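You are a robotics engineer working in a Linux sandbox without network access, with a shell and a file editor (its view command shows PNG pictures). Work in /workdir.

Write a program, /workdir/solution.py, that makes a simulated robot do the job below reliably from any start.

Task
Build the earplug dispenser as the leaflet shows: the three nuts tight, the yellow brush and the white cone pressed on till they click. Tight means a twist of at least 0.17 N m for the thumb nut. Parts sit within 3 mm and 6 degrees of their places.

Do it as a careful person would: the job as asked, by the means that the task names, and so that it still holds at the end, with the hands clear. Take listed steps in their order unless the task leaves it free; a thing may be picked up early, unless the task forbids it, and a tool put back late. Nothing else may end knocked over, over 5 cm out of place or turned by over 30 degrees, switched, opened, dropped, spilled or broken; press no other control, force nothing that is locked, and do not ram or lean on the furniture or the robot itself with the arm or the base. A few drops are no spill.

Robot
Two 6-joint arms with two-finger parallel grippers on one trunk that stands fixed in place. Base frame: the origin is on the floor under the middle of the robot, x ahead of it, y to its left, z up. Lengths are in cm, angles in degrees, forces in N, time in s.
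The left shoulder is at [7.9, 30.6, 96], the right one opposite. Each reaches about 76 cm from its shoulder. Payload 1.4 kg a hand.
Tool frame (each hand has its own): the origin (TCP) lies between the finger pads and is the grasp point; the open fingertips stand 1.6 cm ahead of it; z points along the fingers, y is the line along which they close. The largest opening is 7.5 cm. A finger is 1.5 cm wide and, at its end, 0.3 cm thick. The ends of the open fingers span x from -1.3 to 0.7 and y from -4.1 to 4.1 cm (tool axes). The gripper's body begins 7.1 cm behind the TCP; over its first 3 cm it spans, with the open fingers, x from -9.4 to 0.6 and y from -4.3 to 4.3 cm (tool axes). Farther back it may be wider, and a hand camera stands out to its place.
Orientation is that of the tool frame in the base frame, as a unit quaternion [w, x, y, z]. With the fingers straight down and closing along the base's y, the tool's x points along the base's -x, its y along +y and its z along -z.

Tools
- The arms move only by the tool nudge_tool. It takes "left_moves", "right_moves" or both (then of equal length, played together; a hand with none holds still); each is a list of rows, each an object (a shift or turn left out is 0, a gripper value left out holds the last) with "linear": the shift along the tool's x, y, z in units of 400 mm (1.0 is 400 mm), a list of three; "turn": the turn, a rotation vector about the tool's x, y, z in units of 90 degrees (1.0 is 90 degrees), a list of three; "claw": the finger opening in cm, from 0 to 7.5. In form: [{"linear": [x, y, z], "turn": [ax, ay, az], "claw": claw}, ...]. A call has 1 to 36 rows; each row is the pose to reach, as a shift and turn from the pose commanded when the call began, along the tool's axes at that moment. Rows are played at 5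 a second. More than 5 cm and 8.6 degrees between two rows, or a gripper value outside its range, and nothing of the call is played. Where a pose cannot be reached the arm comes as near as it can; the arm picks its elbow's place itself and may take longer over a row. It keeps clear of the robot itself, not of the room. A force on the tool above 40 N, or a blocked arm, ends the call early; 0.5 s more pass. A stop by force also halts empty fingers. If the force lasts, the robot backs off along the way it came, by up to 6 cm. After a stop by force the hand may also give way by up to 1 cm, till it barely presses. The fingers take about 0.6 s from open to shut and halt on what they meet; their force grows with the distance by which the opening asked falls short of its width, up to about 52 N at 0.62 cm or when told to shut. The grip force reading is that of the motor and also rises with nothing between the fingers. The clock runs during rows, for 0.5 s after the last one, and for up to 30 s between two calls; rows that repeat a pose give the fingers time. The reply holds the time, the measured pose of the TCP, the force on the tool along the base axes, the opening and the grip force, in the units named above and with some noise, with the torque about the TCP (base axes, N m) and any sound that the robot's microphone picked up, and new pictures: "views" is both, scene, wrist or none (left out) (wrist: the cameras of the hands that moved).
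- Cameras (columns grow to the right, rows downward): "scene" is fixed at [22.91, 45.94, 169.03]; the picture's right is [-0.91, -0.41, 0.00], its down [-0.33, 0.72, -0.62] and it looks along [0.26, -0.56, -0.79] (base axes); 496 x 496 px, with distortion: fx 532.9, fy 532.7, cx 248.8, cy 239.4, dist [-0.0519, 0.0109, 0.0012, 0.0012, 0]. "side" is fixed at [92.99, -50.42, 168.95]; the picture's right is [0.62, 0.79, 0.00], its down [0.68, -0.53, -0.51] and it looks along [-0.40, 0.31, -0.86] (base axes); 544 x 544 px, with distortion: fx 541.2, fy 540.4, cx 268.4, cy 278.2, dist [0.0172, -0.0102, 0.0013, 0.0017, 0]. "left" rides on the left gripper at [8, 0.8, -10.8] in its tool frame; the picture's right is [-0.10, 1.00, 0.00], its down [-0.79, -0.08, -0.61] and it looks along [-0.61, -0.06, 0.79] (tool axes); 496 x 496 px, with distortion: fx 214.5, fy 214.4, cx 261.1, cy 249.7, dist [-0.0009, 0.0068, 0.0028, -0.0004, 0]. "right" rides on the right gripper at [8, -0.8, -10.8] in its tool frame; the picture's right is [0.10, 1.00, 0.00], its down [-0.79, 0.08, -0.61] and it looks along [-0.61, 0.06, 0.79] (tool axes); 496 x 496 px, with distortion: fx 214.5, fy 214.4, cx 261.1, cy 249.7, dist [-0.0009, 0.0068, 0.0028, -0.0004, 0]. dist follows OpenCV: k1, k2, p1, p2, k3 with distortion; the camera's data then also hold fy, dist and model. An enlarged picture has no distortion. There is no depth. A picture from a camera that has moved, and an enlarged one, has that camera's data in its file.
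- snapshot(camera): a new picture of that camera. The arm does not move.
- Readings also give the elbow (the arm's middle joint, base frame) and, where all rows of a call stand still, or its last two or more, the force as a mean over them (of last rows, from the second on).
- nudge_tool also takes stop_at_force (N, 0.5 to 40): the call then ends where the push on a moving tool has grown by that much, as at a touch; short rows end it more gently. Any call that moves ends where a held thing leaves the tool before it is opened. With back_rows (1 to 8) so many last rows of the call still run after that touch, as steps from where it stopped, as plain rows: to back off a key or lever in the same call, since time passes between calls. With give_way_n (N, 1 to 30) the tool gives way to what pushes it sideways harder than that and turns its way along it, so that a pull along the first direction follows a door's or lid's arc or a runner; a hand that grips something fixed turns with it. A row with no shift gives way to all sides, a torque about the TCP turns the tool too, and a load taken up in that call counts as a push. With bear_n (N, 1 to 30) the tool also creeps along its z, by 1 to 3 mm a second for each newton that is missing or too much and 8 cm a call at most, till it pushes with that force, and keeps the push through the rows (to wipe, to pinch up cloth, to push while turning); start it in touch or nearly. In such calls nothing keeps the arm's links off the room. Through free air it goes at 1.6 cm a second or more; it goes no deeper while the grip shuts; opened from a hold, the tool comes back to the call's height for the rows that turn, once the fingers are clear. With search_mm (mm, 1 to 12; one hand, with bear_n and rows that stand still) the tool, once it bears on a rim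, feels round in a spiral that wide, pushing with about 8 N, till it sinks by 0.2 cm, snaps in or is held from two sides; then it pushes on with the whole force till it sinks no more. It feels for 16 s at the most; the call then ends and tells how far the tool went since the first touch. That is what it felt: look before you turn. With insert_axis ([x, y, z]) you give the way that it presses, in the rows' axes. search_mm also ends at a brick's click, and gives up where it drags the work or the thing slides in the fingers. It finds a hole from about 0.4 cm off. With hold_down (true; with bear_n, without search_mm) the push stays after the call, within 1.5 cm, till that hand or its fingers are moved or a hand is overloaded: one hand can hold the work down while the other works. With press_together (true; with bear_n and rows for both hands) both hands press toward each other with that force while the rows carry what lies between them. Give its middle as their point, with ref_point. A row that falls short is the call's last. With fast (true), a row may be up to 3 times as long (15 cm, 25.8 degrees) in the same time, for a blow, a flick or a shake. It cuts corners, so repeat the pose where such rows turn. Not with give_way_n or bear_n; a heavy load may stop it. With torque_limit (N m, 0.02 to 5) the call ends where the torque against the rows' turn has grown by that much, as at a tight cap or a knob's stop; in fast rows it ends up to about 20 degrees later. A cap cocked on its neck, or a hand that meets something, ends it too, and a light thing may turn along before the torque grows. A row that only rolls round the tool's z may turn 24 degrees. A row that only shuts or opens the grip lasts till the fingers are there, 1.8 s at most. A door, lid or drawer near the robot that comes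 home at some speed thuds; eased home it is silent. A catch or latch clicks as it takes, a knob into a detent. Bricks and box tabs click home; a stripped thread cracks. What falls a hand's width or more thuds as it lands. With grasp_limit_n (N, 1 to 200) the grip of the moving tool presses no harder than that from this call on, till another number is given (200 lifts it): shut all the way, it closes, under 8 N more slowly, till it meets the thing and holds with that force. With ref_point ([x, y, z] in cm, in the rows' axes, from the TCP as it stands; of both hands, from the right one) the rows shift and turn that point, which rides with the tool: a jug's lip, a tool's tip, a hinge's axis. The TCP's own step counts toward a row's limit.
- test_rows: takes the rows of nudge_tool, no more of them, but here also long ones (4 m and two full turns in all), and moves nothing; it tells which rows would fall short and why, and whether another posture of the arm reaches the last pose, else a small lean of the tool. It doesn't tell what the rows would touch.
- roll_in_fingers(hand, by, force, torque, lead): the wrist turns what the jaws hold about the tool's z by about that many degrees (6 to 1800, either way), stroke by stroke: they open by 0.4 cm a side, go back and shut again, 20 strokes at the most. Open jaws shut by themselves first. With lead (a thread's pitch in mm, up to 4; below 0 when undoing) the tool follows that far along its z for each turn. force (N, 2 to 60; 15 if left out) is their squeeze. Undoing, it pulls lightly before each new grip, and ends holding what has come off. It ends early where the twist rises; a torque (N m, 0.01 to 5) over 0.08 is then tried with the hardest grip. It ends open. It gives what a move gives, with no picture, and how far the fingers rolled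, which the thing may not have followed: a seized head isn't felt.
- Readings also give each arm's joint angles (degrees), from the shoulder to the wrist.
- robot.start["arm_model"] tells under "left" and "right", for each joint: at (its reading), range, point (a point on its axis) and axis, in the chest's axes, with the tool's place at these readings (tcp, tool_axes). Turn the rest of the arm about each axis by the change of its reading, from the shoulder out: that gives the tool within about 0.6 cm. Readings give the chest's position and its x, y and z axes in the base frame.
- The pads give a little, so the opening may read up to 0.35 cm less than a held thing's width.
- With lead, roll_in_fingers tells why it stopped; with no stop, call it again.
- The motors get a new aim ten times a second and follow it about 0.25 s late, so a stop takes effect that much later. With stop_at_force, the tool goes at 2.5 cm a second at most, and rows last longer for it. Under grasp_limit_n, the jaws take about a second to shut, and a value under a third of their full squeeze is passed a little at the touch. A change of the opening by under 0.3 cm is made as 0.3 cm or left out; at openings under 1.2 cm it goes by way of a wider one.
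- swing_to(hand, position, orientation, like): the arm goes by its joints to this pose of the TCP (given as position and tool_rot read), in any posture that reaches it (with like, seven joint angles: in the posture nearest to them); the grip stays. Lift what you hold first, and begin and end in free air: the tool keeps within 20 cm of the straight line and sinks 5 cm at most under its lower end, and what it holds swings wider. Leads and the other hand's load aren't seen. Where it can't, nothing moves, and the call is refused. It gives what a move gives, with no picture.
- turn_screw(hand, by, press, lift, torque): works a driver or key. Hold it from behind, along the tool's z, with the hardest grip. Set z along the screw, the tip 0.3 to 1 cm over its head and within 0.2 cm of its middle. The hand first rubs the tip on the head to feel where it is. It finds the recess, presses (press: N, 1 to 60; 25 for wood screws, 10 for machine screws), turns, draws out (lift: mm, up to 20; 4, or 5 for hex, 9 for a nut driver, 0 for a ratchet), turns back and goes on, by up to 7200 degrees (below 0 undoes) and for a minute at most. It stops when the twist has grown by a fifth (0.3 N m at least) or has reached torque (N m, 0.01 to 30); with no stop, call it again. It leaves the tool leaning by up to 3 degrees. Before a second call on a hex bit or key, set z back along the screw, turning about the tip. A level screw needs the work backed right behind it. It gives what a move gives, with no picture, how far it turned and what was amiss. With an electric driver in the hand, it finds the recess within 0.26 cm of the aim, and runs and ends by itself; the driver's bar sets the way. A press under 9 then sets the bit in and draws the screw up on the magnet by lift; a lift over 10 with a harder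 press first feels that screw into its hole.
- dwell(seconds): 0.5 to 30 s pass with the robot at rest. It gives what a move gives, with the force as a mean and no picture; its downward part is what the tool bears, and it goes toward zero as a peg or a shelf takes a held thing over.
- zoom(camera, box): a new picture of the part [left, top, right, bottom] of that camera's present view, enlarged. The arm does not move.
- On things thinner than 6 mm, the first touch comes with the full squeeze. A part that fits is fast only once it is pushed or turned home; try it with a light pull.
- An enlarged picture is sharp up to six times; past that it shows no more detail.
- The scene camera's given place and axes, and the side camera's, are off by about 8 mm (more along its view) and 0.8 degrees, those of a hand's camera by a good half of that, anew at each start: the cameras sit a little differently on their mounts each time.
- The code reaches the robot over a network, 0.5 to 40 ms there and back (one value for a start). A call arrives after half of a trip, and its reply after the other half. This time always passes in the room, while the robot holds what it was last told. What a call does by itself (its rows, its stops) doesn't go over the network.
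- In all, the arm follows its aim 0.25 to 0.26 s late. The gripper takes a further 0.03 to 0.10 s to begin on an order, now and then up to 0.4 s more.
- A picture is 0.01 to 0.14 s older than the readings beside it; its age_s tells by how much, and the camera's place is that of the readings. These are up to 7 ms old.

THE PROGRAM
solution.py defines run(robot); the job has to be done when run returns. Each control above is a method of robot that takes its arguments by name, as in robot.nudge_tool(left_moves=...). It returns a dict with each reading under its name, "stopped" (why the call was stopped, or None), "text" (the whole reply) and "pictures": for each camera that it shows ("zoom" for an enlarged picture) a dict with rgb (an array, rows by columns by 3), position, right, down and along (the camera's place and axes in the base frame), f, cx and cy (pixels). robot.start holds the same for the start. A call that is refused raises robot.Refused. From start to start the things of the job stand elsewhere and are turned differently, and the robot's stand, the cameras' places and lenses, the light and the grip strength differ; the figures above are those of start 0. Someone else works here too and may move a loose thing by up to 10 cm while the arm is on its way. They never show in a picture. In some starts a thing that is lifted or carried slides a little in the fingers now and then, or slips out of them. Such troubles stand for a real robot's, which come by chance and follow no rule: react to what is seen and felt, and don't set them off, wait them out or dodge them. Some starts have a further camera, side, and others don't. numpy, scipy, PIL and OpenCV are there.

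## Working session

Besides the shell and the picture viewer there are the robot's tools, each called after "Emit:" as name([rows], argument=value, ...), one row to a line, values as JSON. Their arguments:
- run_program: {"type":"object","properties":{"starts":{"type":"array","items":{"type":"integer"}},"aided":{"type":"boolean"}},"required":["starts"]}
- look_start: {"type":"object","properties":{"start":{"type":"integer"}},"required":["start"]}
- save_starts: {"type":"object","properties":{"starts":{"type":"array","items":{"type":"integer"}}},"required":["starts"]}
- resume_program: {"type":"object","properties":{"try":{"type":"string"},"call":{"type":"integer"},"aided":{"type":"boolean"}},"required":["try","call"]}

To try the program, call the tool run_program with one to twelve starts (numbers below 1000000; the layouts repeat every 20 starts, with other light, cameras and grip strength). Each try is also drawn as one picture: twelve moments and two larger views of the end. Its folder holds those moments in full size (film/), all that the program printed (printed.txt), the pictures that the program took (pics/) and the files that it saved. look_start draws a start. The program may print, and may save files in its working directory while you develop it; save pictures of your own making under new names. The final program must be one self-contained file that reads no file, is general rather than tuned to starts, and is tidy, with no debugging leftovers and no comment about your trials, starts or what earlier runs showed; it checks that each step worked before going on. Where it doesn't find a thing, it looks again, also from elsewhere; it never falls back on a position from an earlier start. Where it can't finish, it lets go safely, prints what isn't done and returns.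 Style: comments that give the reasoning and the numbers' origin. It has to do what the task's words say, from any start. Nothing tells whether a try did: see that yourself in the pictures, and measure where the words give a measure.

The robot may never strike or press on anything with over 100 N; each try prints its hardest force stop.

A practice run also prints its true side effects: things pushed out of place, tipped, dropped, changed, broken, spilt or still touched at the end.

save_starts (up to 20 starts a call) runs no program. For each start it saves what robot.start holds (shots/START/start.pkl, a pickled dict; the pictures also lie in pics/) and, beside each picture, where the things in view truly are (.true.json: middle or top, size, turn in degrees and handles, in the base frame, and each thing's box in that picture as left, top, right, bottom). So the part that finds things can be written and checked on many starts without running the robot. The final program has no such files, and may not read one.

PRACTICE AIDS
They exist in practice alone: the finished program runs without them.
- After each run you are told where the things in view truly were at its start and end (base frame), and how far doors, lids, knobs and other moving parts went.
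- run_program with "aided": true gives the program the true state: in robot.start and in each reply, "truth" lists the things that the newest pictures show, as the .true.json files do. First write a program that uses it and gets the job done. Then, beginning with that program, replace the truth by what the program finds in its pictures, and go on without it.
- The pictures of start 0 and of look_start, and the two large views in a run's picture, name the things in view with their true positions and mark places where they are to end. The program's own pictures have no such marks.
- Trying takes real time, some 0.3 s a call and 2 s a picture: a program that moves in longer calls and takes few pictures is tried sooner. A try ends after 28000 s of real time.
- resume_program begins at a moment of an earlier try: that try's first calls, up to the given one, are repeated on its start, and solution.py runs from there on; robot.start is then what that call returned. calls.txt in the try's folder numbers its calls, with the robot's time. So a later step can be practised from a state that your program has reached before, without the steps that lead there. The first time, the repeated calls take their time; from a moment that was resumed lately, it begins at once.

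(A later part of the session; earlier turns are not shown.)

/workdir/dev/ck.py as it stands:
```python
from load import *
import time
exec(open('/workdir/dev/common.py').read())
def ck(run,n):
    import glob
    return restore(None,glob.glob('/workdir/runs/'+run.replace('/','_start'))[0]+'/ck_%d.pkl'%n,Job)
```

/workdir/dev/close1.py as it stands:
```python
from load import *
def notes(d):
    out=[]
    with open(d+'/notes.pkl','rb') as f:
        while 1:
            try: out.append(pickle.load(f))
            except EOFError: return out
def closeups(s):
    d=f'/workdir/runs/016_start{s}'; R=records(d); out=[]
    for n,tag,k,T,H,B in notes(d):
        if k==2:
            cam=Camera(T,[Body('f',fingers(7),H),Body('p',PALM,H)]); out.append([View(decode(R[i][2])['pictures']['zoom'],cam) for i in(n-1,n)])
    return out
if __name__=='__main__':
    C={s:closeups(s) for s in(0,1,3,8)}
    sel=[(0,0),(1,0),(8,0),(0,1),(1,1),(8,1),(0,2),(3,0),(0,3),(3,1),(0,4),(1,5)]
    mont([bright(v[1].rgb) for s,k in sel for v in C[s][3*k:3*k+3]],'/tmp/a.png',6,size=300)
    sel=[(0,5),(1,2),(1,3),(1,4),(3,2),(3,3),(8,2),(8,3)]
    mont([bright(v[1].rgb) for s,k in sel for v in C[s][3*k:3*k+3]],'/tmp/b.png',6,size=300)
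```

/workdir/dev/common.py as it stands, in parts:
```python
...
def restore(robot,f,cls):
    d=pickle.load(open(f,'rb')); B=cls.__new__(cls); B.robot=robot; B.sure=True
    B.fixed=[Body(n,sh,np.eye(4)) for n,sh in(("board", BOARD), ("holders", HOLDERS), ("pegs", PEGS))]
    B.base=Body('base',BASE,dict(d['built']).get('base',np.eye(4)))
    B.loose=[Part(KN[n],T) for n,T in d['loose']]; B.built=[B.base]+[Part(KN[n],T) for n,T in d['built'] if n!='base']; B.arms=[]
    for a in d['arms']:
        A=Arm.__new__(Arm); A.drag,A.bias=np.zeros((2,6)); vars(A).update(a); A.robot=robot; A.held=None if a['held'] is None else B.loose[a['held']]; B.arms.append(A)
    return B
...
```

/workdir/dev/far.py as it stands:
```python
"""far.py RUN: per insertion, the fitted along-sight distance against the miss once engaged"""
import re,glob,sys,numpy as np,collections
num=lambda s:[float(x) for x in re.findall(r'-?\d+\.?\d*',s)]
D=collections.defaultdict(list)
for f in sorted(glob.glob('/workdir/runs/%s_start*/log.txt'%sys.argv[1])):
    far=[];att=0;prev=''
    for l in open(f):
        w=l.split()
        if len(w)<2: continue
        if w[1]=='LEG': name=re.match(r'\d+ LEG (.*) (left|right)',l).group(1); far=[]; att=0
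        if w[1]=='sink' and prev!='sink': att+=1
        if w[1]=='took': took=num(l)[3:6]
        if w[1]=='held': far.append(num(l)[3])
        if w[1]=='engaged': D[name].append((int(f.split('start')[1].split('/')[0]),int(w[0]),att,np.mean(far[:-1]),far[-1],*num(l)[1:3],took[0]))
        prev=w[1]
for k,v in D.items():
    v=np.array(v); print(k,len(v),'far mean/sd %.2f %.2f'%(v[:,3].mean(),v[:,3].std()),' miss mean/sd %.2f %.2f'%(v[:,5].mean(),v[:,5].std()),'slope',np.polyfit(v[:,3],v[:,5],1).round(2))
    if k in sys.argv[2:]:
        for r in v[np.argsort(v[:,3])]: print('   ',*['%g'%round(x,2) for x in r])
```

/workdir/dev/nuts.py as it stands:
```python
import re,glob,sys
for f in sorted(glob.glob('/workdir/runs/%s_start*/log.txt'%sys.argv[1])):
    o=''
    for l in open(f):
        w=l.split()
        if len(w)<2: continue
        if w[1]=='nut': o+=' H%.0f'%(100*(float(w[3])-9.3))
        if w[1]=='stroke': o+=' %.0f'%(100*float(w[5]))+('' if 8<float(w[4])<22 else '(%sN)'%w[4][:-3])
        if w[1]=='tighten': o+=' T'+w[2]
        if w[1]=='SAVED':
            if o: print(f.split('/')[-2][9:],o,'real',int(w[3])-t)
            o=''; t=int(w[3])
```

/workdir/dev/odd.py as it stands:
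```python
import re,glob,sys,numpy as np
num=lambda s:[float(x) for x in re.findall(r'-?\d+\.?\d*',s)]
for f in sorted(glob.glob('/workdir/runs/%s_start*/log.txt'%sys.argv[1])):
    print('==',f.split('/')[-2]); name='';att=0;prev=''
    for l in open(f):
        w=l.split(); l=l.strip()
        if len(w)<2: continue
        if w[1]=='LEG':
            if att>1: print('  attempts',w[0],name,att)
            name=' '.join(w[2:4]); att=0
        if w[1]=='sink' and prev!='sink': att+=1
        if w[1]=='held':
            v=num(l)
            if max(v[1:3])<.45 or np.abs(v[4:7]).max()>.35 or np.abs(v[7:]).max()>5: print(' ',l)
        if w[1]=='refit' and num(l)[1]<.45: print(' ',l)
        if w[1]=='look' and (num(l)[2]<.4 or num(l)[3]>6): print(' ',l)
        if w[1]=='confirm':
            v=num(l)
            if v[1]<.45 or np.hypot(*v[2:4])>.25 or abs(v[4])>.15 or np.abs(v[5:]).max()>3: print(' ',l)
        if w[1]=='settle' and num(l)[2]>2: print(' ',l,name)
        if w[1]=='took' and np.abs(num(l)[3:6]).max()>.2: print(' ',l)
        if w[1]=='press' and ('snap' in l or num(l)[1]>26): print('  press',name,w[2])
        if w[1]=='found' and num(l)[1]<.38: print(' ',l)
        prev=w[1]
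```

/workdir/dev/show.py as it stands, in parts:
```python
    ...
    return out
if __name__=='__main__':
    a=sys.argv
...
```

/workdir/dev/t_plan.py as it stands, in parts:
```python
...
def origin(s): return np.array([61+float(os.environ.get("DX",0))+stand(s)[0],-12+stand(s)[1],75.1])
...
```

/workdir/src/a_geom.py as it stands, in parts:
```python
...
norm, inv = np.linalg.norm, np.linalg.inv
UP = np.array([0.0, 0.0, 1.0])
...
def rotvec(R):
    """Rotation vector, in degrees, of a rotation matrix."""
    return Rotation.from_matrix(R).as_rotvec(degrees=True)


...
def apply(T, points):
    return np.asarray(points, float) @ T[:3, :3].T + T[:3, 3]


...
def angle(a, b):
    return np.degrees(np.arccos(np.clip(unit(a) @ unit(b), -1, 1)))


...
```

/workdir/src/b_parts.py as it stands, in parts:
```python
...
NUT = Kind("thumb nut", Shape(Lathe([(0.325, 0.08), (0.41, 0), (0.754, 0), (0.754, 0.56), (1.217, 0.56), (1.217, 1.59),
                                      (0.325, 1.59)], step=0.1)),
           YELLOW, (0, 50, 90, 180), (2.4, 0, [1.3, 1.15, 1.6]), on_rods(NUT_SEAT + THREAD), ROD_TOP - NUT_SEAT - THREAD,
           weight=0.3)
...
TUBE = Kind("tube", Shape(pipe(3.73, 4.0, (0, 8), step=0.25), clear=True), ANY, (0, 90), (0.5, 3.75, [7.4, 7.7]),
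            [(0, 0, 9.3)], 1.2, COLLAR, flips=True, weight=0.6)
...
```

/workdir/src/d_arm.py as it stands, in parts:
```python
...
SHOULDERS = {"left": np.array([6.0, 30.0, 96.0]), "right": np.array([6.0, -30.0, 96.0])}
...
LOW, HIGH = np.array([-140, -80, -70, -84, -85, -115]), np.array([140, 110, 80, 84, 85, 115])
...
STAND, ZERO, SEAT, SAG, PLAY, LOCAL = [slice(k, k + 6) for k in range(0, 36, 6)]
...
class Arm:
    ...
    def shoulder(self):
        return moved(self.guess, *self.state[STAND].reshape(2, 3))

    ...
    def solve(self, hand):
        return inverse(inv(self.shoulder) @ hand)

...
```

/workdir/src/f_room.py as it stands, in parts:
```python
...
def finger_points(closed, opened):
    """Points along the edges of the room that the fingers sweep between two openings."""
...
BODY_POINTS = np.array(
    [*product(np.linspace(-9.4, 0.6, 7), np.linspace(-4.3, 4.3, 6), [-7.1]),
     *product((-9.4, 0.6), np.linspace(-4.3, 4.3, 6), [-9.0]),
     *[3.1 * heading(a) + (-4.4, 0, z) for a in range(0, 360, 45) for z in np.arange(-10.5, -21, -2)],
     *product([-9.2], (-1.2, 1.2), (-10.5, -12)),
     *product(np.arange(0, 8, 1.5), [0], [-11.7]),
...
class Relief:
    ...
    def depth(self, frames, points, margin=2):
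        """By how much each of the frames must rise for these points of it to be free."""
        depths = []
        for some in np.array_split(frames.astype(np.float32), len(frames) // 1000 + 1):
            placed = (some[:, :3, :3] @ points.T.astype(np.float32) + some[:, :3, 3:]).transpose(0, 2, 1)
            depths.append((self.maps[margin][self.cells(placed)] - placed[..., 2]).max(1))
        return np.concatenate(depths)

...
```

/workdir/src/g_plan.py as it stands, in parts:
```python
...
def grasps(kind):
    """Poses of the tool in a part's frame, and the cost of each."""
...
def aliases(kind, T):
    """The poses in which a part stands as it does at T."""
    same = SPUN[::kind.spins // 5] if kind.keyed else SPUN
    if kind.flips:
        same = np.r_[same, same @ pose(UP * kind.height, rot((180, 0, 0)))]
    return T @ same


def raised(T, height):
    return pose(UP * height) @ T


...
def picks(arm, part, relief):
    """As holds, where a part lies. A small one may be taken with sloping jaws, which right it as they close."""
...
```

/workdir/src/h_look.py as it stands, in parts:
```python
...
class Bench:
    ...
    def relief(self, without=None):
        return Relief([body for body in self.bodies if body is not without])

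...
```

View /tmp/a.png

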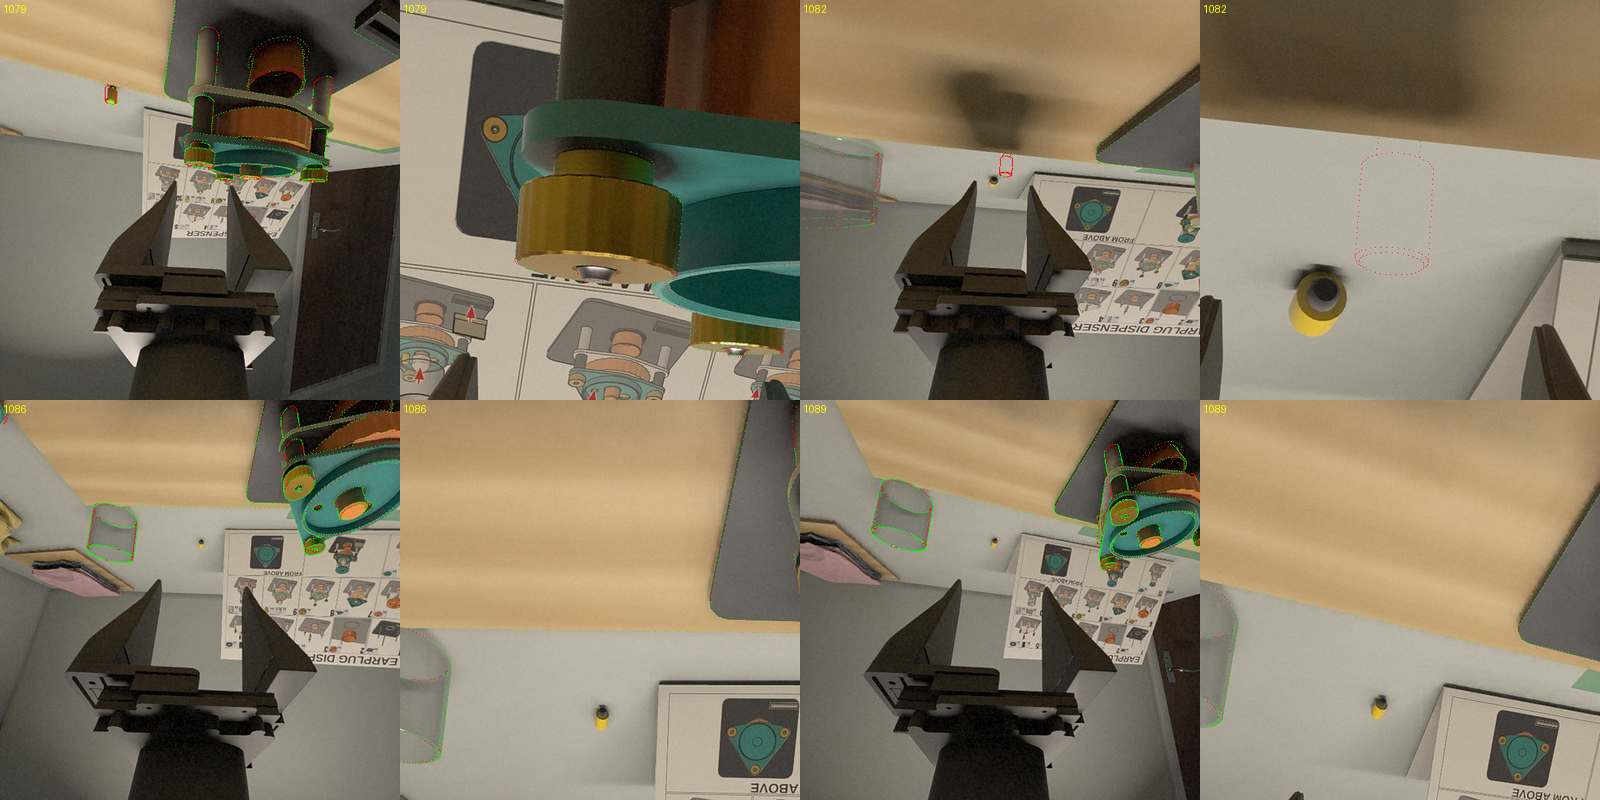

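View /workdir/runs/030_start172/film.png

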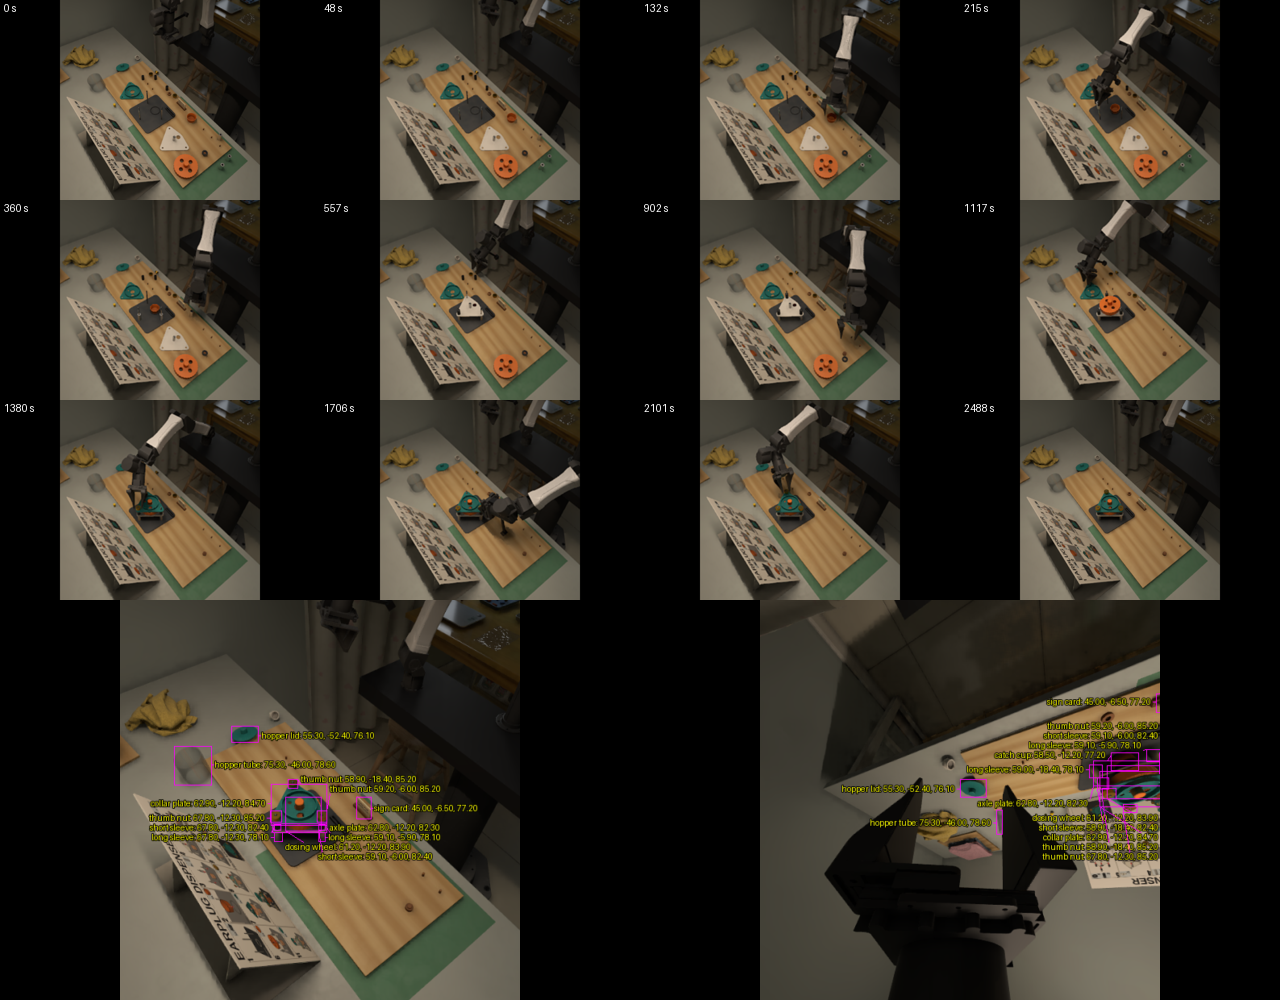

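```bash
cd /workdir && cat > dev/why.py <<'E'
from ck import *
from show import *
def why(B,arm,part,options=None,top=6):
    kind=part.kind; rel=B.relief(part)
    options=aliases(kind,part.T) if options is None else options
    G=grasps(kind)[0]
    hands=(options@G[:,None]); gi=np.repeat(np.arange(len(G)),len(options)); hands=hands.reshape(-1,4,4)
    q,b=arm.solve(hands); ok=(np.minimum(q-LOW,HIGH-q).min(-1)>2)&(b<2)&(hands[:,2,2]<.1); hands,b,gi,q=hands[ok],b[ok],gi[ok],q[ok]
    f=rel.depth(hands,finger_points(kind.width,kind.width+.4),0); d=rel.depth(hands,BODY_POINTS,1); b2=arm.solve(raised(hands,4))[1]
    worst=np.max([b+.15,b2+.15,f+.15,d+.4],0)
    for i in np.argsort(worst)[:top]: print('  tilt %.0f beyond %.2f lifted %.2f fingers %.2f body %.2f'%(angle(hands[i,:3,2],-UP),b[i],b2[i],f[i],d[i]),q[i],apply(inv(G[gi[i]]),kind.middle))
if __name__=='__main__':
    B=ck('030/179',800); A=B.arms[0]; p=[p for p in B.loose if p.kind is NUT][0]
    print(p.middle,angle(p.T[:3,2],UP),A.shoulder[:3,3],rotvec(A.shoulder[:3,:3]),A.state[ZERO],[(x.name,x.middle) for x in B.loose]); why(B,A,p)
    print(picks(A,p,B.relief(p))[0].min())
    B=ck('030/175',1041); A=B.arms[0]; p=[p for p in B.loose if p.kind is TUBE][0]
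    print(p.middle,angle(p.T[:3,2],UP),A.shoulder[:3,3],rotvec(A.shoulder[:3,:3]),A.state[ZERO],[(x.name,x.middle) for x in B.loose]); why(B,A,p)
    print(picks(A,p,B.relief(p))[0].min())
E
cd dev; timeout 300 python why.py
```

```text
[ 13.04 -19.31  -0.34] 1.7390291422472024 [-57.95 -17.97  21.4 ] [-0.07  0.14  0.25] [-0.   -0.37 -0.34 -6.72 -1.1  -0.06] [('card', array([-16. ,   5.5,   2.1])), ('brush', array([-18.2 , -10.21,   1.23])), ('lid', array([ -5.96, -32.53,   1.51])), ('thumb nut', array([ 13.04, -19.31,  -0.34])), ('cone', array([-11.07, -40.53,   0.62])), ('tube', array([  5.49, -39.36,   3.76]))]
  tilt 54 beyond 0.22 lifted 0.19 fingers -1.05 body -0.01 [  0.85  86.26 -63.39  13.42 -10.8    8.52] [0.82 0.   1.7 ]
  tilt 52 beyond 0.24 lifted 0.22 fingers -0.68 body -0.12 [ -1.21  86.1  -63.39  14.72  -0.82   1.65] [ 0.35 -0.    1.72]
  tilt 54 beyond -0.02 lifted -0.06 fingers -1.05 body 0.01 [ -0.17  86.18 -63.04  12.57  -5.86   5.04] [0.82 0.   1.7 ]
  tilt 53 beyond 0.27 lifted 0.25 fingers -0.68 body -0.09 [ -2.23  86.11 -63.39  14.74   4.03  -1.9 ] [ 0.35 -0.    1.72]
  tilt 54 beyond -0.12 lifted -0.16 fingers -1.04 body 0.03 [ -1.2   85.3  -61.13  11.26  -0.88   1.63] [0.82 0.   1.7 ]
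  tilt 55 beyond -0.10 lifted -0.14 fingers -1.04 body 0.05 [ -2.24  85.55 -61.61  11.51   4.11  -1.77] [0.82 0.   1.7 ]
inf
[ 14.68 -30.29   3.49] 8.123945626683497 [-56.11 -13.1   20.95] [-0.06 -0.83  0.06] [-0.26  0.38 -0.31 -2.12  1.15 -1.68] [('lid', array([ -4.57, -37.05,   1.5 ])), ('tube', array([ 14.68, -30.29,   3.49]))]
  tilt 65 beyond -0.46 lifted -0.22 fingers -7.67 body -3.44 [-12.85  79.89 -56.25   3.25 -16.44   3.25] [3.67 3.75 1.64]
  tilt 65 beyond -0.46 lifted -0.22 fingers -7.63 body -3.50 [-14.14  79.9  -56.3    2.96 -10.53   1.06] [3.67 3.75 1.64]
  tilt 64 beyond -0.42 lifted -0.17 fingers -5.51 body -3.59 [-13.29  80.   -56.74   4.39  12.45  -6.4 ] [ 3.67 -3.75  1.64]
  tilt 64 beyond -0.38 lifted -0.14 fingers -4.33 body -3.51 [-12.01  80.4  -57.26   3.98   6.57  -4.18] [ 3.67 -3.75  1.64]
  tilt 65 beyond -0.30 lifted -0.06 fingers -7.71 body -3.36 [-11.57  80.92 -58.38   4.94 -22.32   5.55] [3.67 3.75 1.64]
  tilt 64 beyond -0.29 lifted -0.05 fingers -7.59 body -3.55 [-15.42  80.96 -58.52   4.05  -4.63  -1.06] [3.67 3.75 1.64]
7.604218562222679
```

```bash
cd /workdir && cat > dev/s_.py <<'E'
from ck import *
from t_plan import origin
for d in sorted(glob.glob('/workdir/runs/0[23][0689]_start*')):
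    fs=sorted(glob.glob(d+'/ck_*.pkl'),key=lambda f:int(f.split('_')[-1][:-4]))
    if len(fs)<5: continue
    s=int(d.split('start')[1]); o=''
    for f in (fs[0],fs[-1]):
        B=restore(None,f,Job)
        o+=' | '+' '.join(str(A.shoulder[:3,3]+origin(s)-SHOULDERS[A.side]) for A in B.arms)
    r=pickle.load(open(d+'/rec.pkl','rb'))[2] if os.path.exists(d+'/rec.pkl') else {'chest position':0}
    print(d[-12:],o,B.arms[0].state[ZERO],r['chest position'])
E
cd dev; timeout 300 python s_.py
```

```text
s/020_start8  | [-0.25  0.18 -0.01] [ 0.1  -0.04 -0.1 ] | [-0.22  0.21 -0.01] [ 0.1  -0.04 -0.1 ] [ 0.32  0.05  0.46 -0.26 -0.33 -3.33] [-0.03, -0.01, 96.02]
026_start120  | [ 0.59  0.03 -0.1 ] [-0.34 -0.51 -0.11] | [ 0.67  0.09 -0.19] [-0.27 -0.55 -0.11] [ 0.21  0.4   0.45  1.4  -0.66 -0.43] [-0.0, 0.01, 96.0]
026_start121  | [ 1.24  0.14 -0.41] [-0.3   0.22 -0.23] | [ 1.29  0.19 -0.25] [-0.06  0.25 -0.34] [-0.04  0.52 -0.26  3.55 -1.45 -0.12] [-0.0, 0.0, 96.01]
026_start123  | [-1.14  0.33 -0.16] [0.28 0.55 0.33] | [-1.    0.34 -0.13] [ 0.52  0.39 -0.07] [ 0.14  0.58 -0.62 -1.68 -2.26 -0.18] [-0.02, 0.01, 96.0]
026_start126  | [ 0.09  0.1  -0.27] [0.61 0.14 0.04] | [ 0.09  0.07 -0.24] [0.61 0.14 0.04] [-0.   -0.08 -0.66  1.06  0.58 -2.01] [0.01, 0.01, 95.99]
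028_start143  | [-1.01  0.35 -0.14] [0.43 0.3  0.03] | [-1.02  0.36 -0.13] [ 0.63  0.35 -0.09] [-0.08  0.63 -0.67 -1.66 -2.23 -0.24] [0.02, 0.0, 95.99]
028_start146  | [ 0.1   0.11 -0.28] [0.62 0.15 0.  ] | [ 0.11  0.12 -0.37] [ 0.69  0.11 -0.06] [ 0.13  0.01 -0.96  1.58  0.68 -2.13] [-0.02, -0.01, 96.02]
028_start151  | [ 0.51 -0.08 -0.2 ] [ 1.31  0.34 -0.16] | [ 0.58 -0.04 -0.16] [ 1.6   0.35 -0.37] [ 0.3   0.79  0.03  1.56  1.39 -1.98] [0.0, -0.03, 96.01]
028_start152  | [ 0.45  0.24 -0.29] [-1.2   0.34  0.16] | [ 0.52  0.3  -0.23] [-0.88  0.29  0.  ] [-0.14  0.28 -0.53  1.9  -1.42 -2.05] [0.0, 0.02, 95.98]
029_start147  | [-0.6   0.07  0.17] [-1.42  0.22  0.42] | [-0.59  0.17 -0.01] [-1.05  0.11  0.07] [ 0.32  0.18 -0.08 -1.3  -0.85 -0.54] [-0.0, -0.01, 96.02]
029_start149  | [0.62 0.31 0.01] [-1.9   0.04  0.25] | [ 0.74  0.37 -0.31] [-1.9   0.04  0.25] [-0.04  0.51 -0.49  2.35 -2.01 -6.04] [0.0, 0.01, 96.0]
029_start150  | [ 0.26 -0.17  0.2 ] [-0.48 -0.24 -0.03] | [ 0.32 -0.01 -0.21] [-0.31 -0.2   0.01] [ 0.02  0.85 -0.6   1.59  0.05 -0.5 ] [0.01, -0.0, 96.01]
029_start153  | [ 0.88 -0.21 -0.09] [0.53 0.47 0.23] | [ 0.95 -0.16 -0.19] [ 0.8   0.26 -0.21] [-0.08  0.23  0.07  2.45 -0.52  2.45] [-0.02, 0.0, 95.99]
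029_start154  | [ 0.38  0.02 -0.03] [-1.78  0.14 -0.16] | [ 0.4   0.17 -0.07] [-1.84  0.18  0.06] [ 0.16  0.5  -0.34  1.12  0.7  -3.08] [-0.01, 0.01, 96.01]
029_start155  | [-1.12 -0.14  0.24] [-1.3   0.46  0.5 ] | [-1.03 -0.11  0.05] [-1.3   0.46  0.5 ] [-0.13  0.12 -0.31 -1.94  0.96 -1.59] [0.02, 0.02, 95.99]
029_start157  | [ 0.26 -0.24  0.05] [-1.55  0.09  0.36] | [ 0.34 -0.12 -0.11] [-1.24 -0.06  0.08] [-0.01  0.32  0.03  0.85  0.11  3.18] [-0.01, -0.01, 95.99]
029_start158  | [ 0.79  0.17 -0.16] [ 1.16  0.27 -0.07] | [ 0.87  0.2  -0.12] [ 1.24  0.27 -0.21] [ 0.   -0.01 -0.03  2.15 -1.23 -1.2 ] [0.0, 0.01, 95.99]
030_start162  | [-0.24 -0.17 -0.05] [ 0.59  0.46 -0.23] | [-0.1  -0.08 -0.04] [ 0.88  0.47 -0.14] [ 0.05  0.3  -0.24  0.13  0.35 -0.07] [0.01, -0.01, 96.01]
030_start164  | [-0.47 -0.46  0.21] [-0.56  0.23  0.11] | [-0.38 -0.34  0.11] [-0.09  0.09 -0.16] [ 0.03 -0.    0.19 -0.86  1.09  3.15] [0.02, -0.01, 95.99]
030_start167  | [-0.57  0.07  0.13] [-1.45  0.18  0.35] | [-0.52  0.16 -0.04] [-1.15  0.05  0.08] [ 0.06  0.14 -0.04 -1.23 -0.83 -0.57] [-0.0, -0.01, 96.0]
030_start169  | [0.59 0.3  0.04] [-1.88  0.1   0.31] | [ 0.69  0.37 -0.39] [-1.88  0.1   0.31] [-0.46  0.56 -0.73  2.45 -1.99 -6.02] [0.01, 0.0, 96.0]
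030_start172  | [ 0.5   0.18 -0.26] [-1.34  0.46  0.43] | [ 0.56  0.21 -0.29] [-1.03  0.29  0.05] [ 0.24  0.09 -0.58  2.06 -1.31 -2.07] [0.01, 0.02, 96.01]
030_start173  | [ 0.86 -0.22  0.02] [0.57 0.44 0.04] | [ 0.94 -0.1  -0.17] [ 0.98  0.36 -0.17] [ 0.11  0.31 -0.07  2.32 -0.52  2.35] [0.01, 0.02, 95.99]
030_start175  | [-1.06 -0.18  0.03] [-1.18  0.45  0.28] | [-1.11 -0.1   0.05] [-0.92  0.53  0.18] [-0.26  0.38 -0.31 -2.12  1.15 -1.68] [0.01, 0.01, 95.98]
030_start179  | [-3.04 -0.04  0.45] [-0.28  0.02 -0.15] | [-2.95  0.03  0.5 ] [-0.13 -0.03 -0.09] [-0.   -0.37 -0.34 -6.72 -1.1  -0.06] [0.02, 0.01, 96.01]
```

```bash
cd /workdir
awk '$1>=690 && $1<=740' runs/030_start169/log.txt | cut -c1-130; grep -h -A1 "STOP.*row 3.*left the tool" runs/030*/log.txt | grep -v "STOP\|--" | cut -c1-100; cd dev; timeout 100 python show.py 030/169 right 700 725 | cut -c1-130; cd ..; python dev/far.py 030 "glide ring" tube
```

```text
691 look right 0.63 0.63 0.98 [ 0.05 -0.01 -0.01 -0.02 -0.14 -0.01]
691 refit thumb nut 0.60 [-21.8 -2.83 -1.11] 0.02
694 look right 0.51 0.53 0.76 [ 0. -0.02 -0.01 -0.06 -0.02 0.04]
694 refit thumb nut 0.49 [-21.72 -2.81 -1.11] 0.04
705 settle 10 2.52
706 STOP ['the right forearm leant on something, up to 47 N', 'hardest press of base, trunk or arm so far: 32 N', 'stops so far: 1
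707 TROUBLE stopped in row 8 (right hand): the arm was blocked (forearm on something outside); the commanded pose is now the measu
708 LEG thumb nut right 2.97 True 1313.50
711 look right 0.62 0.61 0.58 [ 0.01 -0. -0.01 -0.02 -0.03 0.05]
711 refit thumb nut 0.64 [-21.8 -2.84 -1.12] 0.00
714 look right 0.54 0.52 0.85 [-0.01 -0.01 0.03 0. 0.08 -0.05]
714 refit thumb nut 0.43 [-21.74 -2.86 -1.1 ] 0.02
722 STOP ['the right forearm leant on something, up to 40 N', 'hardest press of base, trunk or arm so far: 40 N', 'stops so far: 2
723 TROUBLE stopped in row 4 (right hand): the arm was blocked (forearm on something outside); the commanded pose is now the measu
724 LEG thumb nut right 4.20 True 1339.10
727 look right 0.60 0.60 0.92 [-0. -0. -0.02 -0.07 0.04 -0.02]
727 refit thumb nut 0.71 [-21.81 -2.84 -1.11] 0.02
730 look right 0.56 0.54 2.90 [ 0.03 0.05 -0. 0.15 0.1 -0.08]
730 refit thumb nut 0.54 [-21.85 -2.84 -1.11] 0.02
732 settle 1 0.38
734 settle 1 1.08
735 took thumb nut right 2.24 55.70 [ 0.05 -0.08 0.08 -0.02 -0.1 -0.71]
739 look right 0.62 0.62 3.08 [-0.07 0.14 -0.05 0.03 -0.07 0.03]
739 held thumb nut 0.67 0.60 0.33 [-0.04 -0.02 -0.05] [1.32 3.81 0.09]
405 took glide ring right 2.43 54.30 [-0.14 -0.08 -0.01 -0.51 0.09 -0.22]
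484 took thumb nut right 2.23 53.60 [ 0.01 0.01 0.06 -0.03 -0.22 0.03]
843 took brush right 1.16 55.40 [-0.03 -0.04 -0.01 0.18 0.14 -0.14]
990 took lid right 2.05 54.60 [ 0.05 0.02 -0. 0.25 0.14 -0.09]
410 took glide ring right 2.43 54.40 [-0.05 0.02 -0.01 -0.26 0.07 -0.09]
821 took thumb nut left 2.24 54.10 [ 0.01 0.02 0.08 -0.35 0.04 0. ]
381 took glide ring right 2.43 56.10 [ 0.04 0.05 0.14 0.56 -0.21 0.15]
504 took thumb nut right 2.24 55.50 [ 0.06 -0.02 0.12 0.12 0.08 -0.23]
398 took glide ring left 2.44 52.00 [ 0.11 -0.05 0.09 0.02 -0.25 -0.12]
700 nudge 4 [-6.64 35.16 30.81 50.73  5.67 12.79] [24.29, -29.51, 78.28] [-2.8, 0.1, 2.4] 3.94 
701 nudge 4 [-0.08  0.   -0.04  0.05 -0.    0.  ] [24.31, -29.54, 78.28] [-1.9, 0.5, 3.9] 3.94 
702 nudge 4 [ 0.03  0.    0.03 -0.08 -0.07  0.01] [24.31, -29.54, 78.26] [-2.6, 0.8, 3.5] 3.94 
703 nudge 4 [-0.01  0.06 -0.09  0.11 -0.01 -0.  ] [24.31, -29.55, 78.27] [-1.9, 0.3, 3.2] 3.94 
704 nudge 4 [-0.08  0.06 -0.03 -0.   -0.01 -0.2 ] [24.31, -29.6, 78.26] [-2.8, 0.2, 4.0] 3.94 
705 nudge 4 [-0.13  0.    0.02 -0.01  0.04  0.11] [24.3, -29.6, 78.25] [-2.9, 0.6, 5.1] 3.94 
706 nudge 9 [ 0.27  0.13 -0.55  1.35 -0.04 -1.01] [24.16, -29.6, 78.56] [-2.0, 0.3, 2.2] 3.94 stopped in row 8 (right hand): the a
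707 swing 0 [-0.05 -0.22  0.06  0.15  0.02  0.1 ] [24.13, -29.59, 78.67] [0.4, -0.1, 0.4] 3.94 
708 nudge 11 [ 0.08 -4.86 -2.02  6.6   0.02  0.  ] [24.6, -29.61, 81.83] [0.6, -0.2, 0.0] 3.94 
709 nudge 15 [ -1.7  -13.42  14.6  -18.12   0.38  12.  ] [25.25, -29.27, 80.5] [-1.2, -0.4, -1.1] 5.35 
712 nudge 18 [  5.55  18.49 -17.4   20.43  -3.3  -16.5 ] [24.12, -29.53, 81.04] [-1.2, 0.4, 4.0] 5.35 
715 nudge 11 [ 0.    0.15  0.35 -1.4   0.2  -0.  ] [24.3, -29.48, 80.59] [-2.8, 0.9, 8.5] 3.94 
716 nudge 4 [ 0.08  0.7  -0.07  0.19  0.01  0.1 ] [24.11, -29.43, 80.46] [-5.7, -0.2, 7.8] 3.94 
717 nudge 4 [-0.22  0.09 -0.18  0.2  -0.01 -0.2 ] [24.13, -29.52, 80.49] [-6.0, 1.1, 7.5] 3.94 
718 nudge 4 [-0.01  0.1  -0.16  0.23 -0.01 -0.  ] [24.13, -29.53, 80.53] [-4.5, -0.1, 7.6] 3.94 
719 nudge 4 [-0.01  0.04 -0.04 -0.01 -0.    0.1 ] [24.16, -29.53, 80.52] [-4.4, -0.4, 9.1] 3.94 
720 nudge 4 [-0.07  0.06 -0.02 -0.02  0.    0.  ] [24.17, -29.55, 80.49] [-5.1, 0.5, 9.8] 3.94 
721 nudge 4 [ 0.12  0.18 -0.41  0.73  0.03  0.01] [24.14, -29.49, 80.65] [-4.1, -0.1, 8.6] 3.94 
722 nudge 4 [-0.04 -1.07 -0.18  1.25 -0.01  0.2 ] [24.16, -29.5, 81.31] [-0.5, -0.9, 2.4] 3.94 stopped in row 4 (right hand): the 
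723 swing 0 [ 0.   -0.1  -0.04  0.12 -0.   -0.  ] [24.16, -29.5, 81.37] [-0.2, 0.0, 0.7] 3.94 
724 nudge 11 [ 0.14 -4.97 -1.45  6.3  -0.01 -0.  ] [24.22, -29.47, 84.65] [-1.6, -0.3, -0.3] 3.94 
725 nudge 15 [ -5.6  -13.39  19.95 -28.11   2.9   16.2 ] [24.95, -29.31, 80.33] [1.1, -0.3, -1.4] 5.35 
cup 9 far mean/sd 0.04 0.06  miss mean/sd -0.18 0.07 slope [ 0.6  -0.21]
long sleeve 24 far mean/sd 0.08 0.13  miss mean/sd 0.05 0.09 slope [-0.18  0.06]
axle plate 9 far mean/sd 0.04 0.05  miss mean/sd -0.08 0.03 slope [ 0.44 -0.1 ]
short sleeve 25 far mean/sd 0.17 0.06  miss mean/sd -0.04 0.05 slope [-0.29  0.01]
glide ring 10 far mean/sd 0.10 0.07  miss mean/sd 0.10 0.09 slope [-0.99  0.2 ]
    179 411 1 0 0.12 0.18 -0.04 0.11
    164 384 1 0.02 -0.03 0.08 -0.04 0.05
    172 431 1 0.04 0.57 0.32 0.12 -0.05
    162 422 1 0.06 0.06 0.09 -0.02 -0.14
    173 435 1 0.09 0.1 0.12 0.1 0.04
    175 400 1 0.12 0.03 0.1 -0.03 0.04
    167 423 2 0.15 0.01 0.1 0.04 0.11
    172 583 2 0.16 0.19 0.02 0.02 0.06
    172 565 1 0.17 0.18 0.05 -0 0.06
    169 391 1 0.23 0.24 -0.06 -0.02 -0
wheel 10 far mean/sd 0.08 0.03  miss mean/sd -0.08 0.04 slope [-0.14 -0.07]
collar plate 8 far mean/sd 0.05 0.03  miss mean/sd -0.08 0.03 slope [-0.57 -0.06]
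thumb nut 23 far mean/sd 0.17 0.08  miss mean/sd -0.08 0.06 slope [-0.3  -0.03]
brush 6 far mean/sd 0.07 0.04  miss mean/sd -0.05 0.08 slope [ 0.43 -0.08]
cone 7 far mean/sd 0.14 0.09  miss mean/sd 0.01 0.06 slope [-0.64  0.1 ]
card 7 far mean/sd -0.14 0.17  miss mean/sd -0.03 0.04 slope [ 0.12 -0.01]
tube 5 far mean/sd -0.09 0.10  miss mean/sd -0.02 0.02 slope [ 0.09 -0.01]
    169 974 1 -0.22 -0.2 -0.04 0.01 0.07
    162 1123 1 -0.18 -0.2 -0.02 0.03 0.04
    164 1058 1 -0.04 -0.09 -0.02 0.03 -0.06
    167 1099 1 -0.04 -0 0.02 0.06 0.04
    173 1108 1 0.04 0.07 -0.02 0.01 0.08
lid 5 far mean/sd 0.10 0.06  miss mean/sd -0.02 0.04 slope [ 0.54 -0.07]
```

```bash
cd /workdir && python dev/odd.py 030 | cut -c1-150 | grep -v "glide ring 0.[56]" | head -90; python dev/nuts.py 030; grep -h " took " runs/0{28,29,30}*/log.txt | python -c "
import sys,re,collections
D=collections.defaultdict(list)
for l in sys.stdin:
    m=re.match(r'\d+ took (.*) (left|right) (\S+)',l); D[m[1]].append(float(m[3]))
for k,v in D.items(): v=sorted(x for x in v if x>.1); print(k,len(v),v[:2],v[len(v)//2],v[-4:])"
```

```text
== 030_start162
  97 found tube 0.31 [ 14.44 -29.34 2.64] 0.32
  press brush right 20
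  press cone right 26
  996 look left 0.51 0.55 7.12 [ 0.18 0.27 -0.02 -0.05 0.15 -0.09]
  1007 held card 0.63 0.65 -0.46 [-0.14 0.01 -0.45] [ 0.3 -7.82 -0.22]
  1023 settle 10 2.03 card left
  1043 settle 10 2.47 card left
  1048 held card 0.53 0.53 -0.67 [ 0.06 0.02 -0.89] [0.29 4.4 0.23]
  1051 look left 0.53 0.53 8.04 [-0.11 0. -0.18 0.16 0.28 -0.03]
  1051 held card 0.56 0.58 -1.01 [ 0.26 0.03 -1.19] [0.32 4.66 0.42]
  1064 held card 0.59 0.60 -1.09 [ 0.17 0.02 -1.25] [0.45 2.64 0.46]
  attempts 1099 card left 5
  1106 look right 0.27 0.27 0.48 [-0.02 -0.01 -0.03 0.01 0.06 -0.01]
== 030_start164
  639 held thumb nut 0.65 0.59 0.08 [-0.23 -0.01 -0.05] [-0.17 -5.06 0.35]
  741 settle 3 2.14 thumb nut
  769 settle 3 2.05 thumb nut
  876 settle 3 4.01 thumb nut
  press brush right 20
  press cone right 20
  995 look left 0.54 0.55 6.33 [ 0.2 0.24 -0.05 -0.01 0.12 -0.02]
  1035 look right 0.00 0.00 0.00 [0. 0. 0. 0. 0. 0.]
== 030_start167
  227 refit axle plate 0.20 [-0.76 21.06 0.01] 6.93
  attempts 429 glide ring 2
  press brush right 20
  press cone right 20
  1050 held card 0.51 0.57 -0.17 [-0.23 -0.01 -0.21] [ 0.37 -6.55 -0.22]
  1080 look right 0.00 0.00 0.00 [0. 0. 0. 0. 0. 0.]
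== 030_start169
  120 settle 10 2.56 cup right
  attempts 130 cup right 2
  705 settle 10 2.52 thumb nut
  714 refit thumb nut 0.43 [-21.74 -2.86 -1.1 ] 0.02
  749 settle 10 2.80 thumb nut
  761 settle 10 2.63 thumb nut
  press brush right 26
  press cone right 20
  910 held card 0.66 0.76 -0.68 [ 0.49 -0.03 -0.43] [-0.14 1.09 0.08]
  921 settle 10 2.81 card right
  attempts 946 card right 2
  952 look right 0.00 0.00 0.00 [0. 0. 0. 0. 0. 0.]
== 030_start172
  attempts 316 short sleeve 3
  348 settle 10 2.12 short sleeve
  attempts 375 short sleeve 2
  500 held glide ring 0.42 0.58 -2.48 [ 1.93 -0.08 -1.61] [ 2.49 5.71 -3.54]
  attempts 505 glide ring 6
  508 refit glide ring 0.25 [-7.1 32.46 0.79] 0.00
  attempts 588 glide ring 2
  1082 refit brush 0.05 [ 13.42 -16.99 -1.11] 0.01
  1145 found brush 0.30 [ 6.82 -55.69 -0.28] 88.10
  1158 found brush 0.33 [ 6.87 -55.78 -0.25] 89.35
  1177 found brush 0.30 [ 6.85 -55.78 -0.32] 87.88
  1193 look right 0.40 0.37 0.43 [ 0. 0.03 -0.01 0.04 0.01 -0. ]
  1202 found brush 0.35 [ 6.97 -55.84 -0.35] 87.49
  1221 found brush 0.31 [ 6.94 -55.96 -0.32] 90.62
  1240 found brush 0.29 [ 7.16 -55.31 -0.37] 86.77
  1253 found brush 0.32 [ 6.82 -55.74 -0.24] 87.32
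== 030_start173
  attempts 251 long sleeve 3
  attempts 316 axle plate 3
  414 look right 0.43 0.38 1.19 [ 0.02 -0.03 -0.06 -0.03 0.03 -0.02]
  attempts 512 wheel left 3
  press brush right 26
  press cone right 26
  attempts 1044 cone right 2
  1051 look left 0.54 0.56 8.82 [0.25 0.47 0.01 0.3 0.03 0.08]
  1091 look right 0.00 0.00 0.00 [0. 0. 0. 0. 0. 0.]
== 030_start175
  912 settle 8 2.02 brush left
  press brush right 20
  press cone right 20
  attempts 1041 card right 2
== 030_start179
  attempts 128 cup right 2
162  H63 9 12(7N) 7 7(7N) 7 7(7N) 10(6N) H48 7 6(7N) 6 9(7N) 8 6(7N) 8(7N) H33 6 8(7N) 6 8 6(6N) 7 7(7N) H19 8 10(8N) 10(7N) 5 10(7N) 7 14(7N) H7 T65 9 10(7N) 8 6 T65 T20 H1 real 951
162  H60 9 7 6 5 6 11 6 H42 6 8 10 7 6 6 7 H25 7 12(7N) 8 5 9 6 10 H7 9(8N) 9 10 T81 H-1 real 923
162  H58 11 6 9 7(7N) 10 5(7N) 5 H35 10 7 8(7N) 9(8N) 7 10(7N) 9 H11 7(7N) 9 5(7N) 9 T100 H-1 real 681
164  H59 6 5(7N) 7(7N) 12(7N) 11(6N) 7(7N) 7(5N) H45 6(7N) 9(7N) 11 8(7N) 9(7N) 9(7N) 9(6N) H30 9(7N) 8(7N) 7(6N) 4(7N) 12(7N) 9(6N) 11 H18 5(7N) 9(7N) 5(7N) 9(7N) 9(6N) 7(7N) 7(6N) H5 7 7(7N) 5(7N) T70 T20 H1 real 844
164  H61 6 7(6N) 5(7N) 10(7N) 7(7N) 7(8N) 9(7N) H43 10(7N) 10(7N) 8(7N) 8(7N) 11(7N) 7(7N) 8(7N) H26 4(7N) 4(7N) 6(7N) 8(7N) 10(7N) 8(6N) 12 H8 6(6N) 8(8N) 11(6N) T62 H-1 real 936
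164  H58 6(7N) 4(7N) 8(7N) 8 3(6N) 10 6(6N) H34 6(7N) 9 9 8(6N) 8 5(7N) 4(7N) H11 4(7N) 6(7N) H4 6(6N) T120 T96 H-3 real 714
167  H59 8 7(7N) 8(5N) 10(6N) 9(4N) 6(6N) 8(6N) H45 6(6N) 12(6N) 10(6N) 7(5N) 7(5N) 5(6N) 6(6N) H31 9(5N) 10(6N) 12(6N) 8(5N) 7(6N) 7(5N) 10(5N) H17 11(5N) 12(6N) 10(5N) 8(6N) 7(5N) 9(6N) 12(7N) H3 4(5N) 7(6N) T70 T70 T36 H-1 real 917
167  H59 8(7N) 7(5N) 7(6N) 8(5N) 9(7N) 7(5N) 8(6N) H44 5(6N) 5(7N) 4(6N) 5 6 12(6N) 10 H30 7 6(6N) 9 6 12(7N) 9(6N) 8(6N) H11 9 7(5N) 11(6N) 10 11 T85 T85 H1 T85 T43 H1 real 987
167  H60 8 4(5N) 3(5N) 3(5N) 6(6N) 7 5(6N) H38 6 5(6N) 2(5N) 7(7N) 6(6N) 6(5N) 8(7N) H17 8(6N) 6(6N) 4(6N) 7 7(7N) T125 T12 H2 real 778
169  H53 8 3 9 5 5 9 7 H17 7 9(7N) 6(6N) 5(7N) T180 T40 H-3 real 669
169  H55 7 8(6N) 8(7N) 3(7N) 4 8 7 H11 7 5 T220 H-5 real 537
169  H59 6 9(7N) 9(7N) 5(7N) 5(7N) 7 0 H18 2 7 11 T28 H-4 real 491
172  H60 12 3 6 10 9 8 9 H45 9 10 9 11 7 8 8 H30 12 11 10 11 9 12 11 H16 9 9 12 9 12 10 11 H6 5 12 10 T70 T16 H1 real 701
172  H59 11 7 7 11 8 10 8 H39 9 9 10 8 6 7 5 H22 11 8 12 10 11 10 7 H4 7 6 T90 T40 H0 real 870
172  H60 6 6 7 7 12 8 4 H36 11 9 5 10 8 11 8 H11 5 5 9 15 T16 H-1 real 694
173  H59 10(8N) 8(6N) 9(6N) 7(7N) 8(7N) 10(7N) 10(6N) H45 7(7N) 5(6N) 8(6N) 9(7N) 10(6N) 12(7N) 6(7N) H31 11(7N) 10(6N) 7(6N) 8(6N) 8(6N) 5(6N) 7(7N) H17 11(7N) 8(6N) 9(7N) 5(6N) 10(7N) 9(6N) 9(7N) H3 8(7N) 7(6N) T70 T70 T28 H0 real 894
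173  H59 9 10 10(7N) 9 9(7N) 6(7N) 8 H41 9(7N) 11 7 5 7(7N) 4(7N) 10(7N) H22 9 10 9 8 7 7(7N) 11(7N) H5 6(8N) 8(7N) T95 T12 H-2 real 1002
173  H59 8 6(6N) 7(7N) 10(7N) 7(6N) 8 6 H34 5(6N) 8 8(6N) 5(7N) 8(7N) 6(7N) 6 H10 4 6(7N) 7(6N) T107 H0 real 706
175  H60 10 8 5 9 11 6 7 H45 6 10 6 10 10 10 10 H32 8 10 6 9 8 8 9 H18 8 9 9 8 8 6 9 H5 9 8 13 T47 H0 real 827
175  H61 9 4 10 9 4 8 6 H39 11 11 6 10 4 10 6 H18 8 5 6 3 6 11 T44 H0 real 641
175  H59 4 7 4 9 7 4 8 H35 4 10 6 10 8 9 4 H10 8 7 7 T120 T48 H0 real 634
179  H63 9 13 11 6 10 11 10 H49 7 11 13 8 8 11 5 H36 8 8 9 11 10 6 15 H26 9 11 9 8 10 7 6 H16 9 7 10 5 7 8 12 H2 8 T60 T60 T12 H0 real 904
179  H59 7 7 10 6 10 5 8 H40 8 8 6 9 14 T95 3 H23 9 7 9 6 7 10 8 H3 12 T95 T95 T24 H-2 real 913
cup 20 [4.56, 4.59] 4.64 [4.68, 4.68, 4.68, 4.7]
long sleeve 71 [1.44, 1.44] 1.47 [1.48, 1.48, 1.48, 1.5]
axle plate 21 [1.05, 1.06] 1.08 [1.08, 1.09, 1.09, 1.1]
short sleeve 60 [1.44, 1.44] 1.46 [1.48, 1.48, 1.48, 1.5]
glide ring 21 [0.51, 2.42] 2.44 [2.45, 2.45, 2.45, 2.46]
wheel 19 [2.05, 2.06] 2.09 [2.1, 2.11, 2.11, 2.11]
collar plate 18 [0.24, 0.26] 0.3 [0.31, 0.31, 0.31, 0.31]
thumb nut 53 [2.22, 2.22] 2.26 [2.28, 2.29, 2.29, 2.29]
brush 21 [1.12, 1.12] 1.15 [1.17, 1.17, 1.17, 1.19]
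cone 18 [2.86, 2.86] 2.89 [2.9, 2.9, 2.9, 2.98]
card 15 [0.19, 0.2] 0.2 [0.21, 0.21, 0.21, 0.22]
tube 13 [0.33, 0.35] 0.41 [0.46, 0.46, 0.49, 0.49]
lid 13 [2.03, 2.04] 2.05 [2.05, 2.06, 2.06, 2.07]
```

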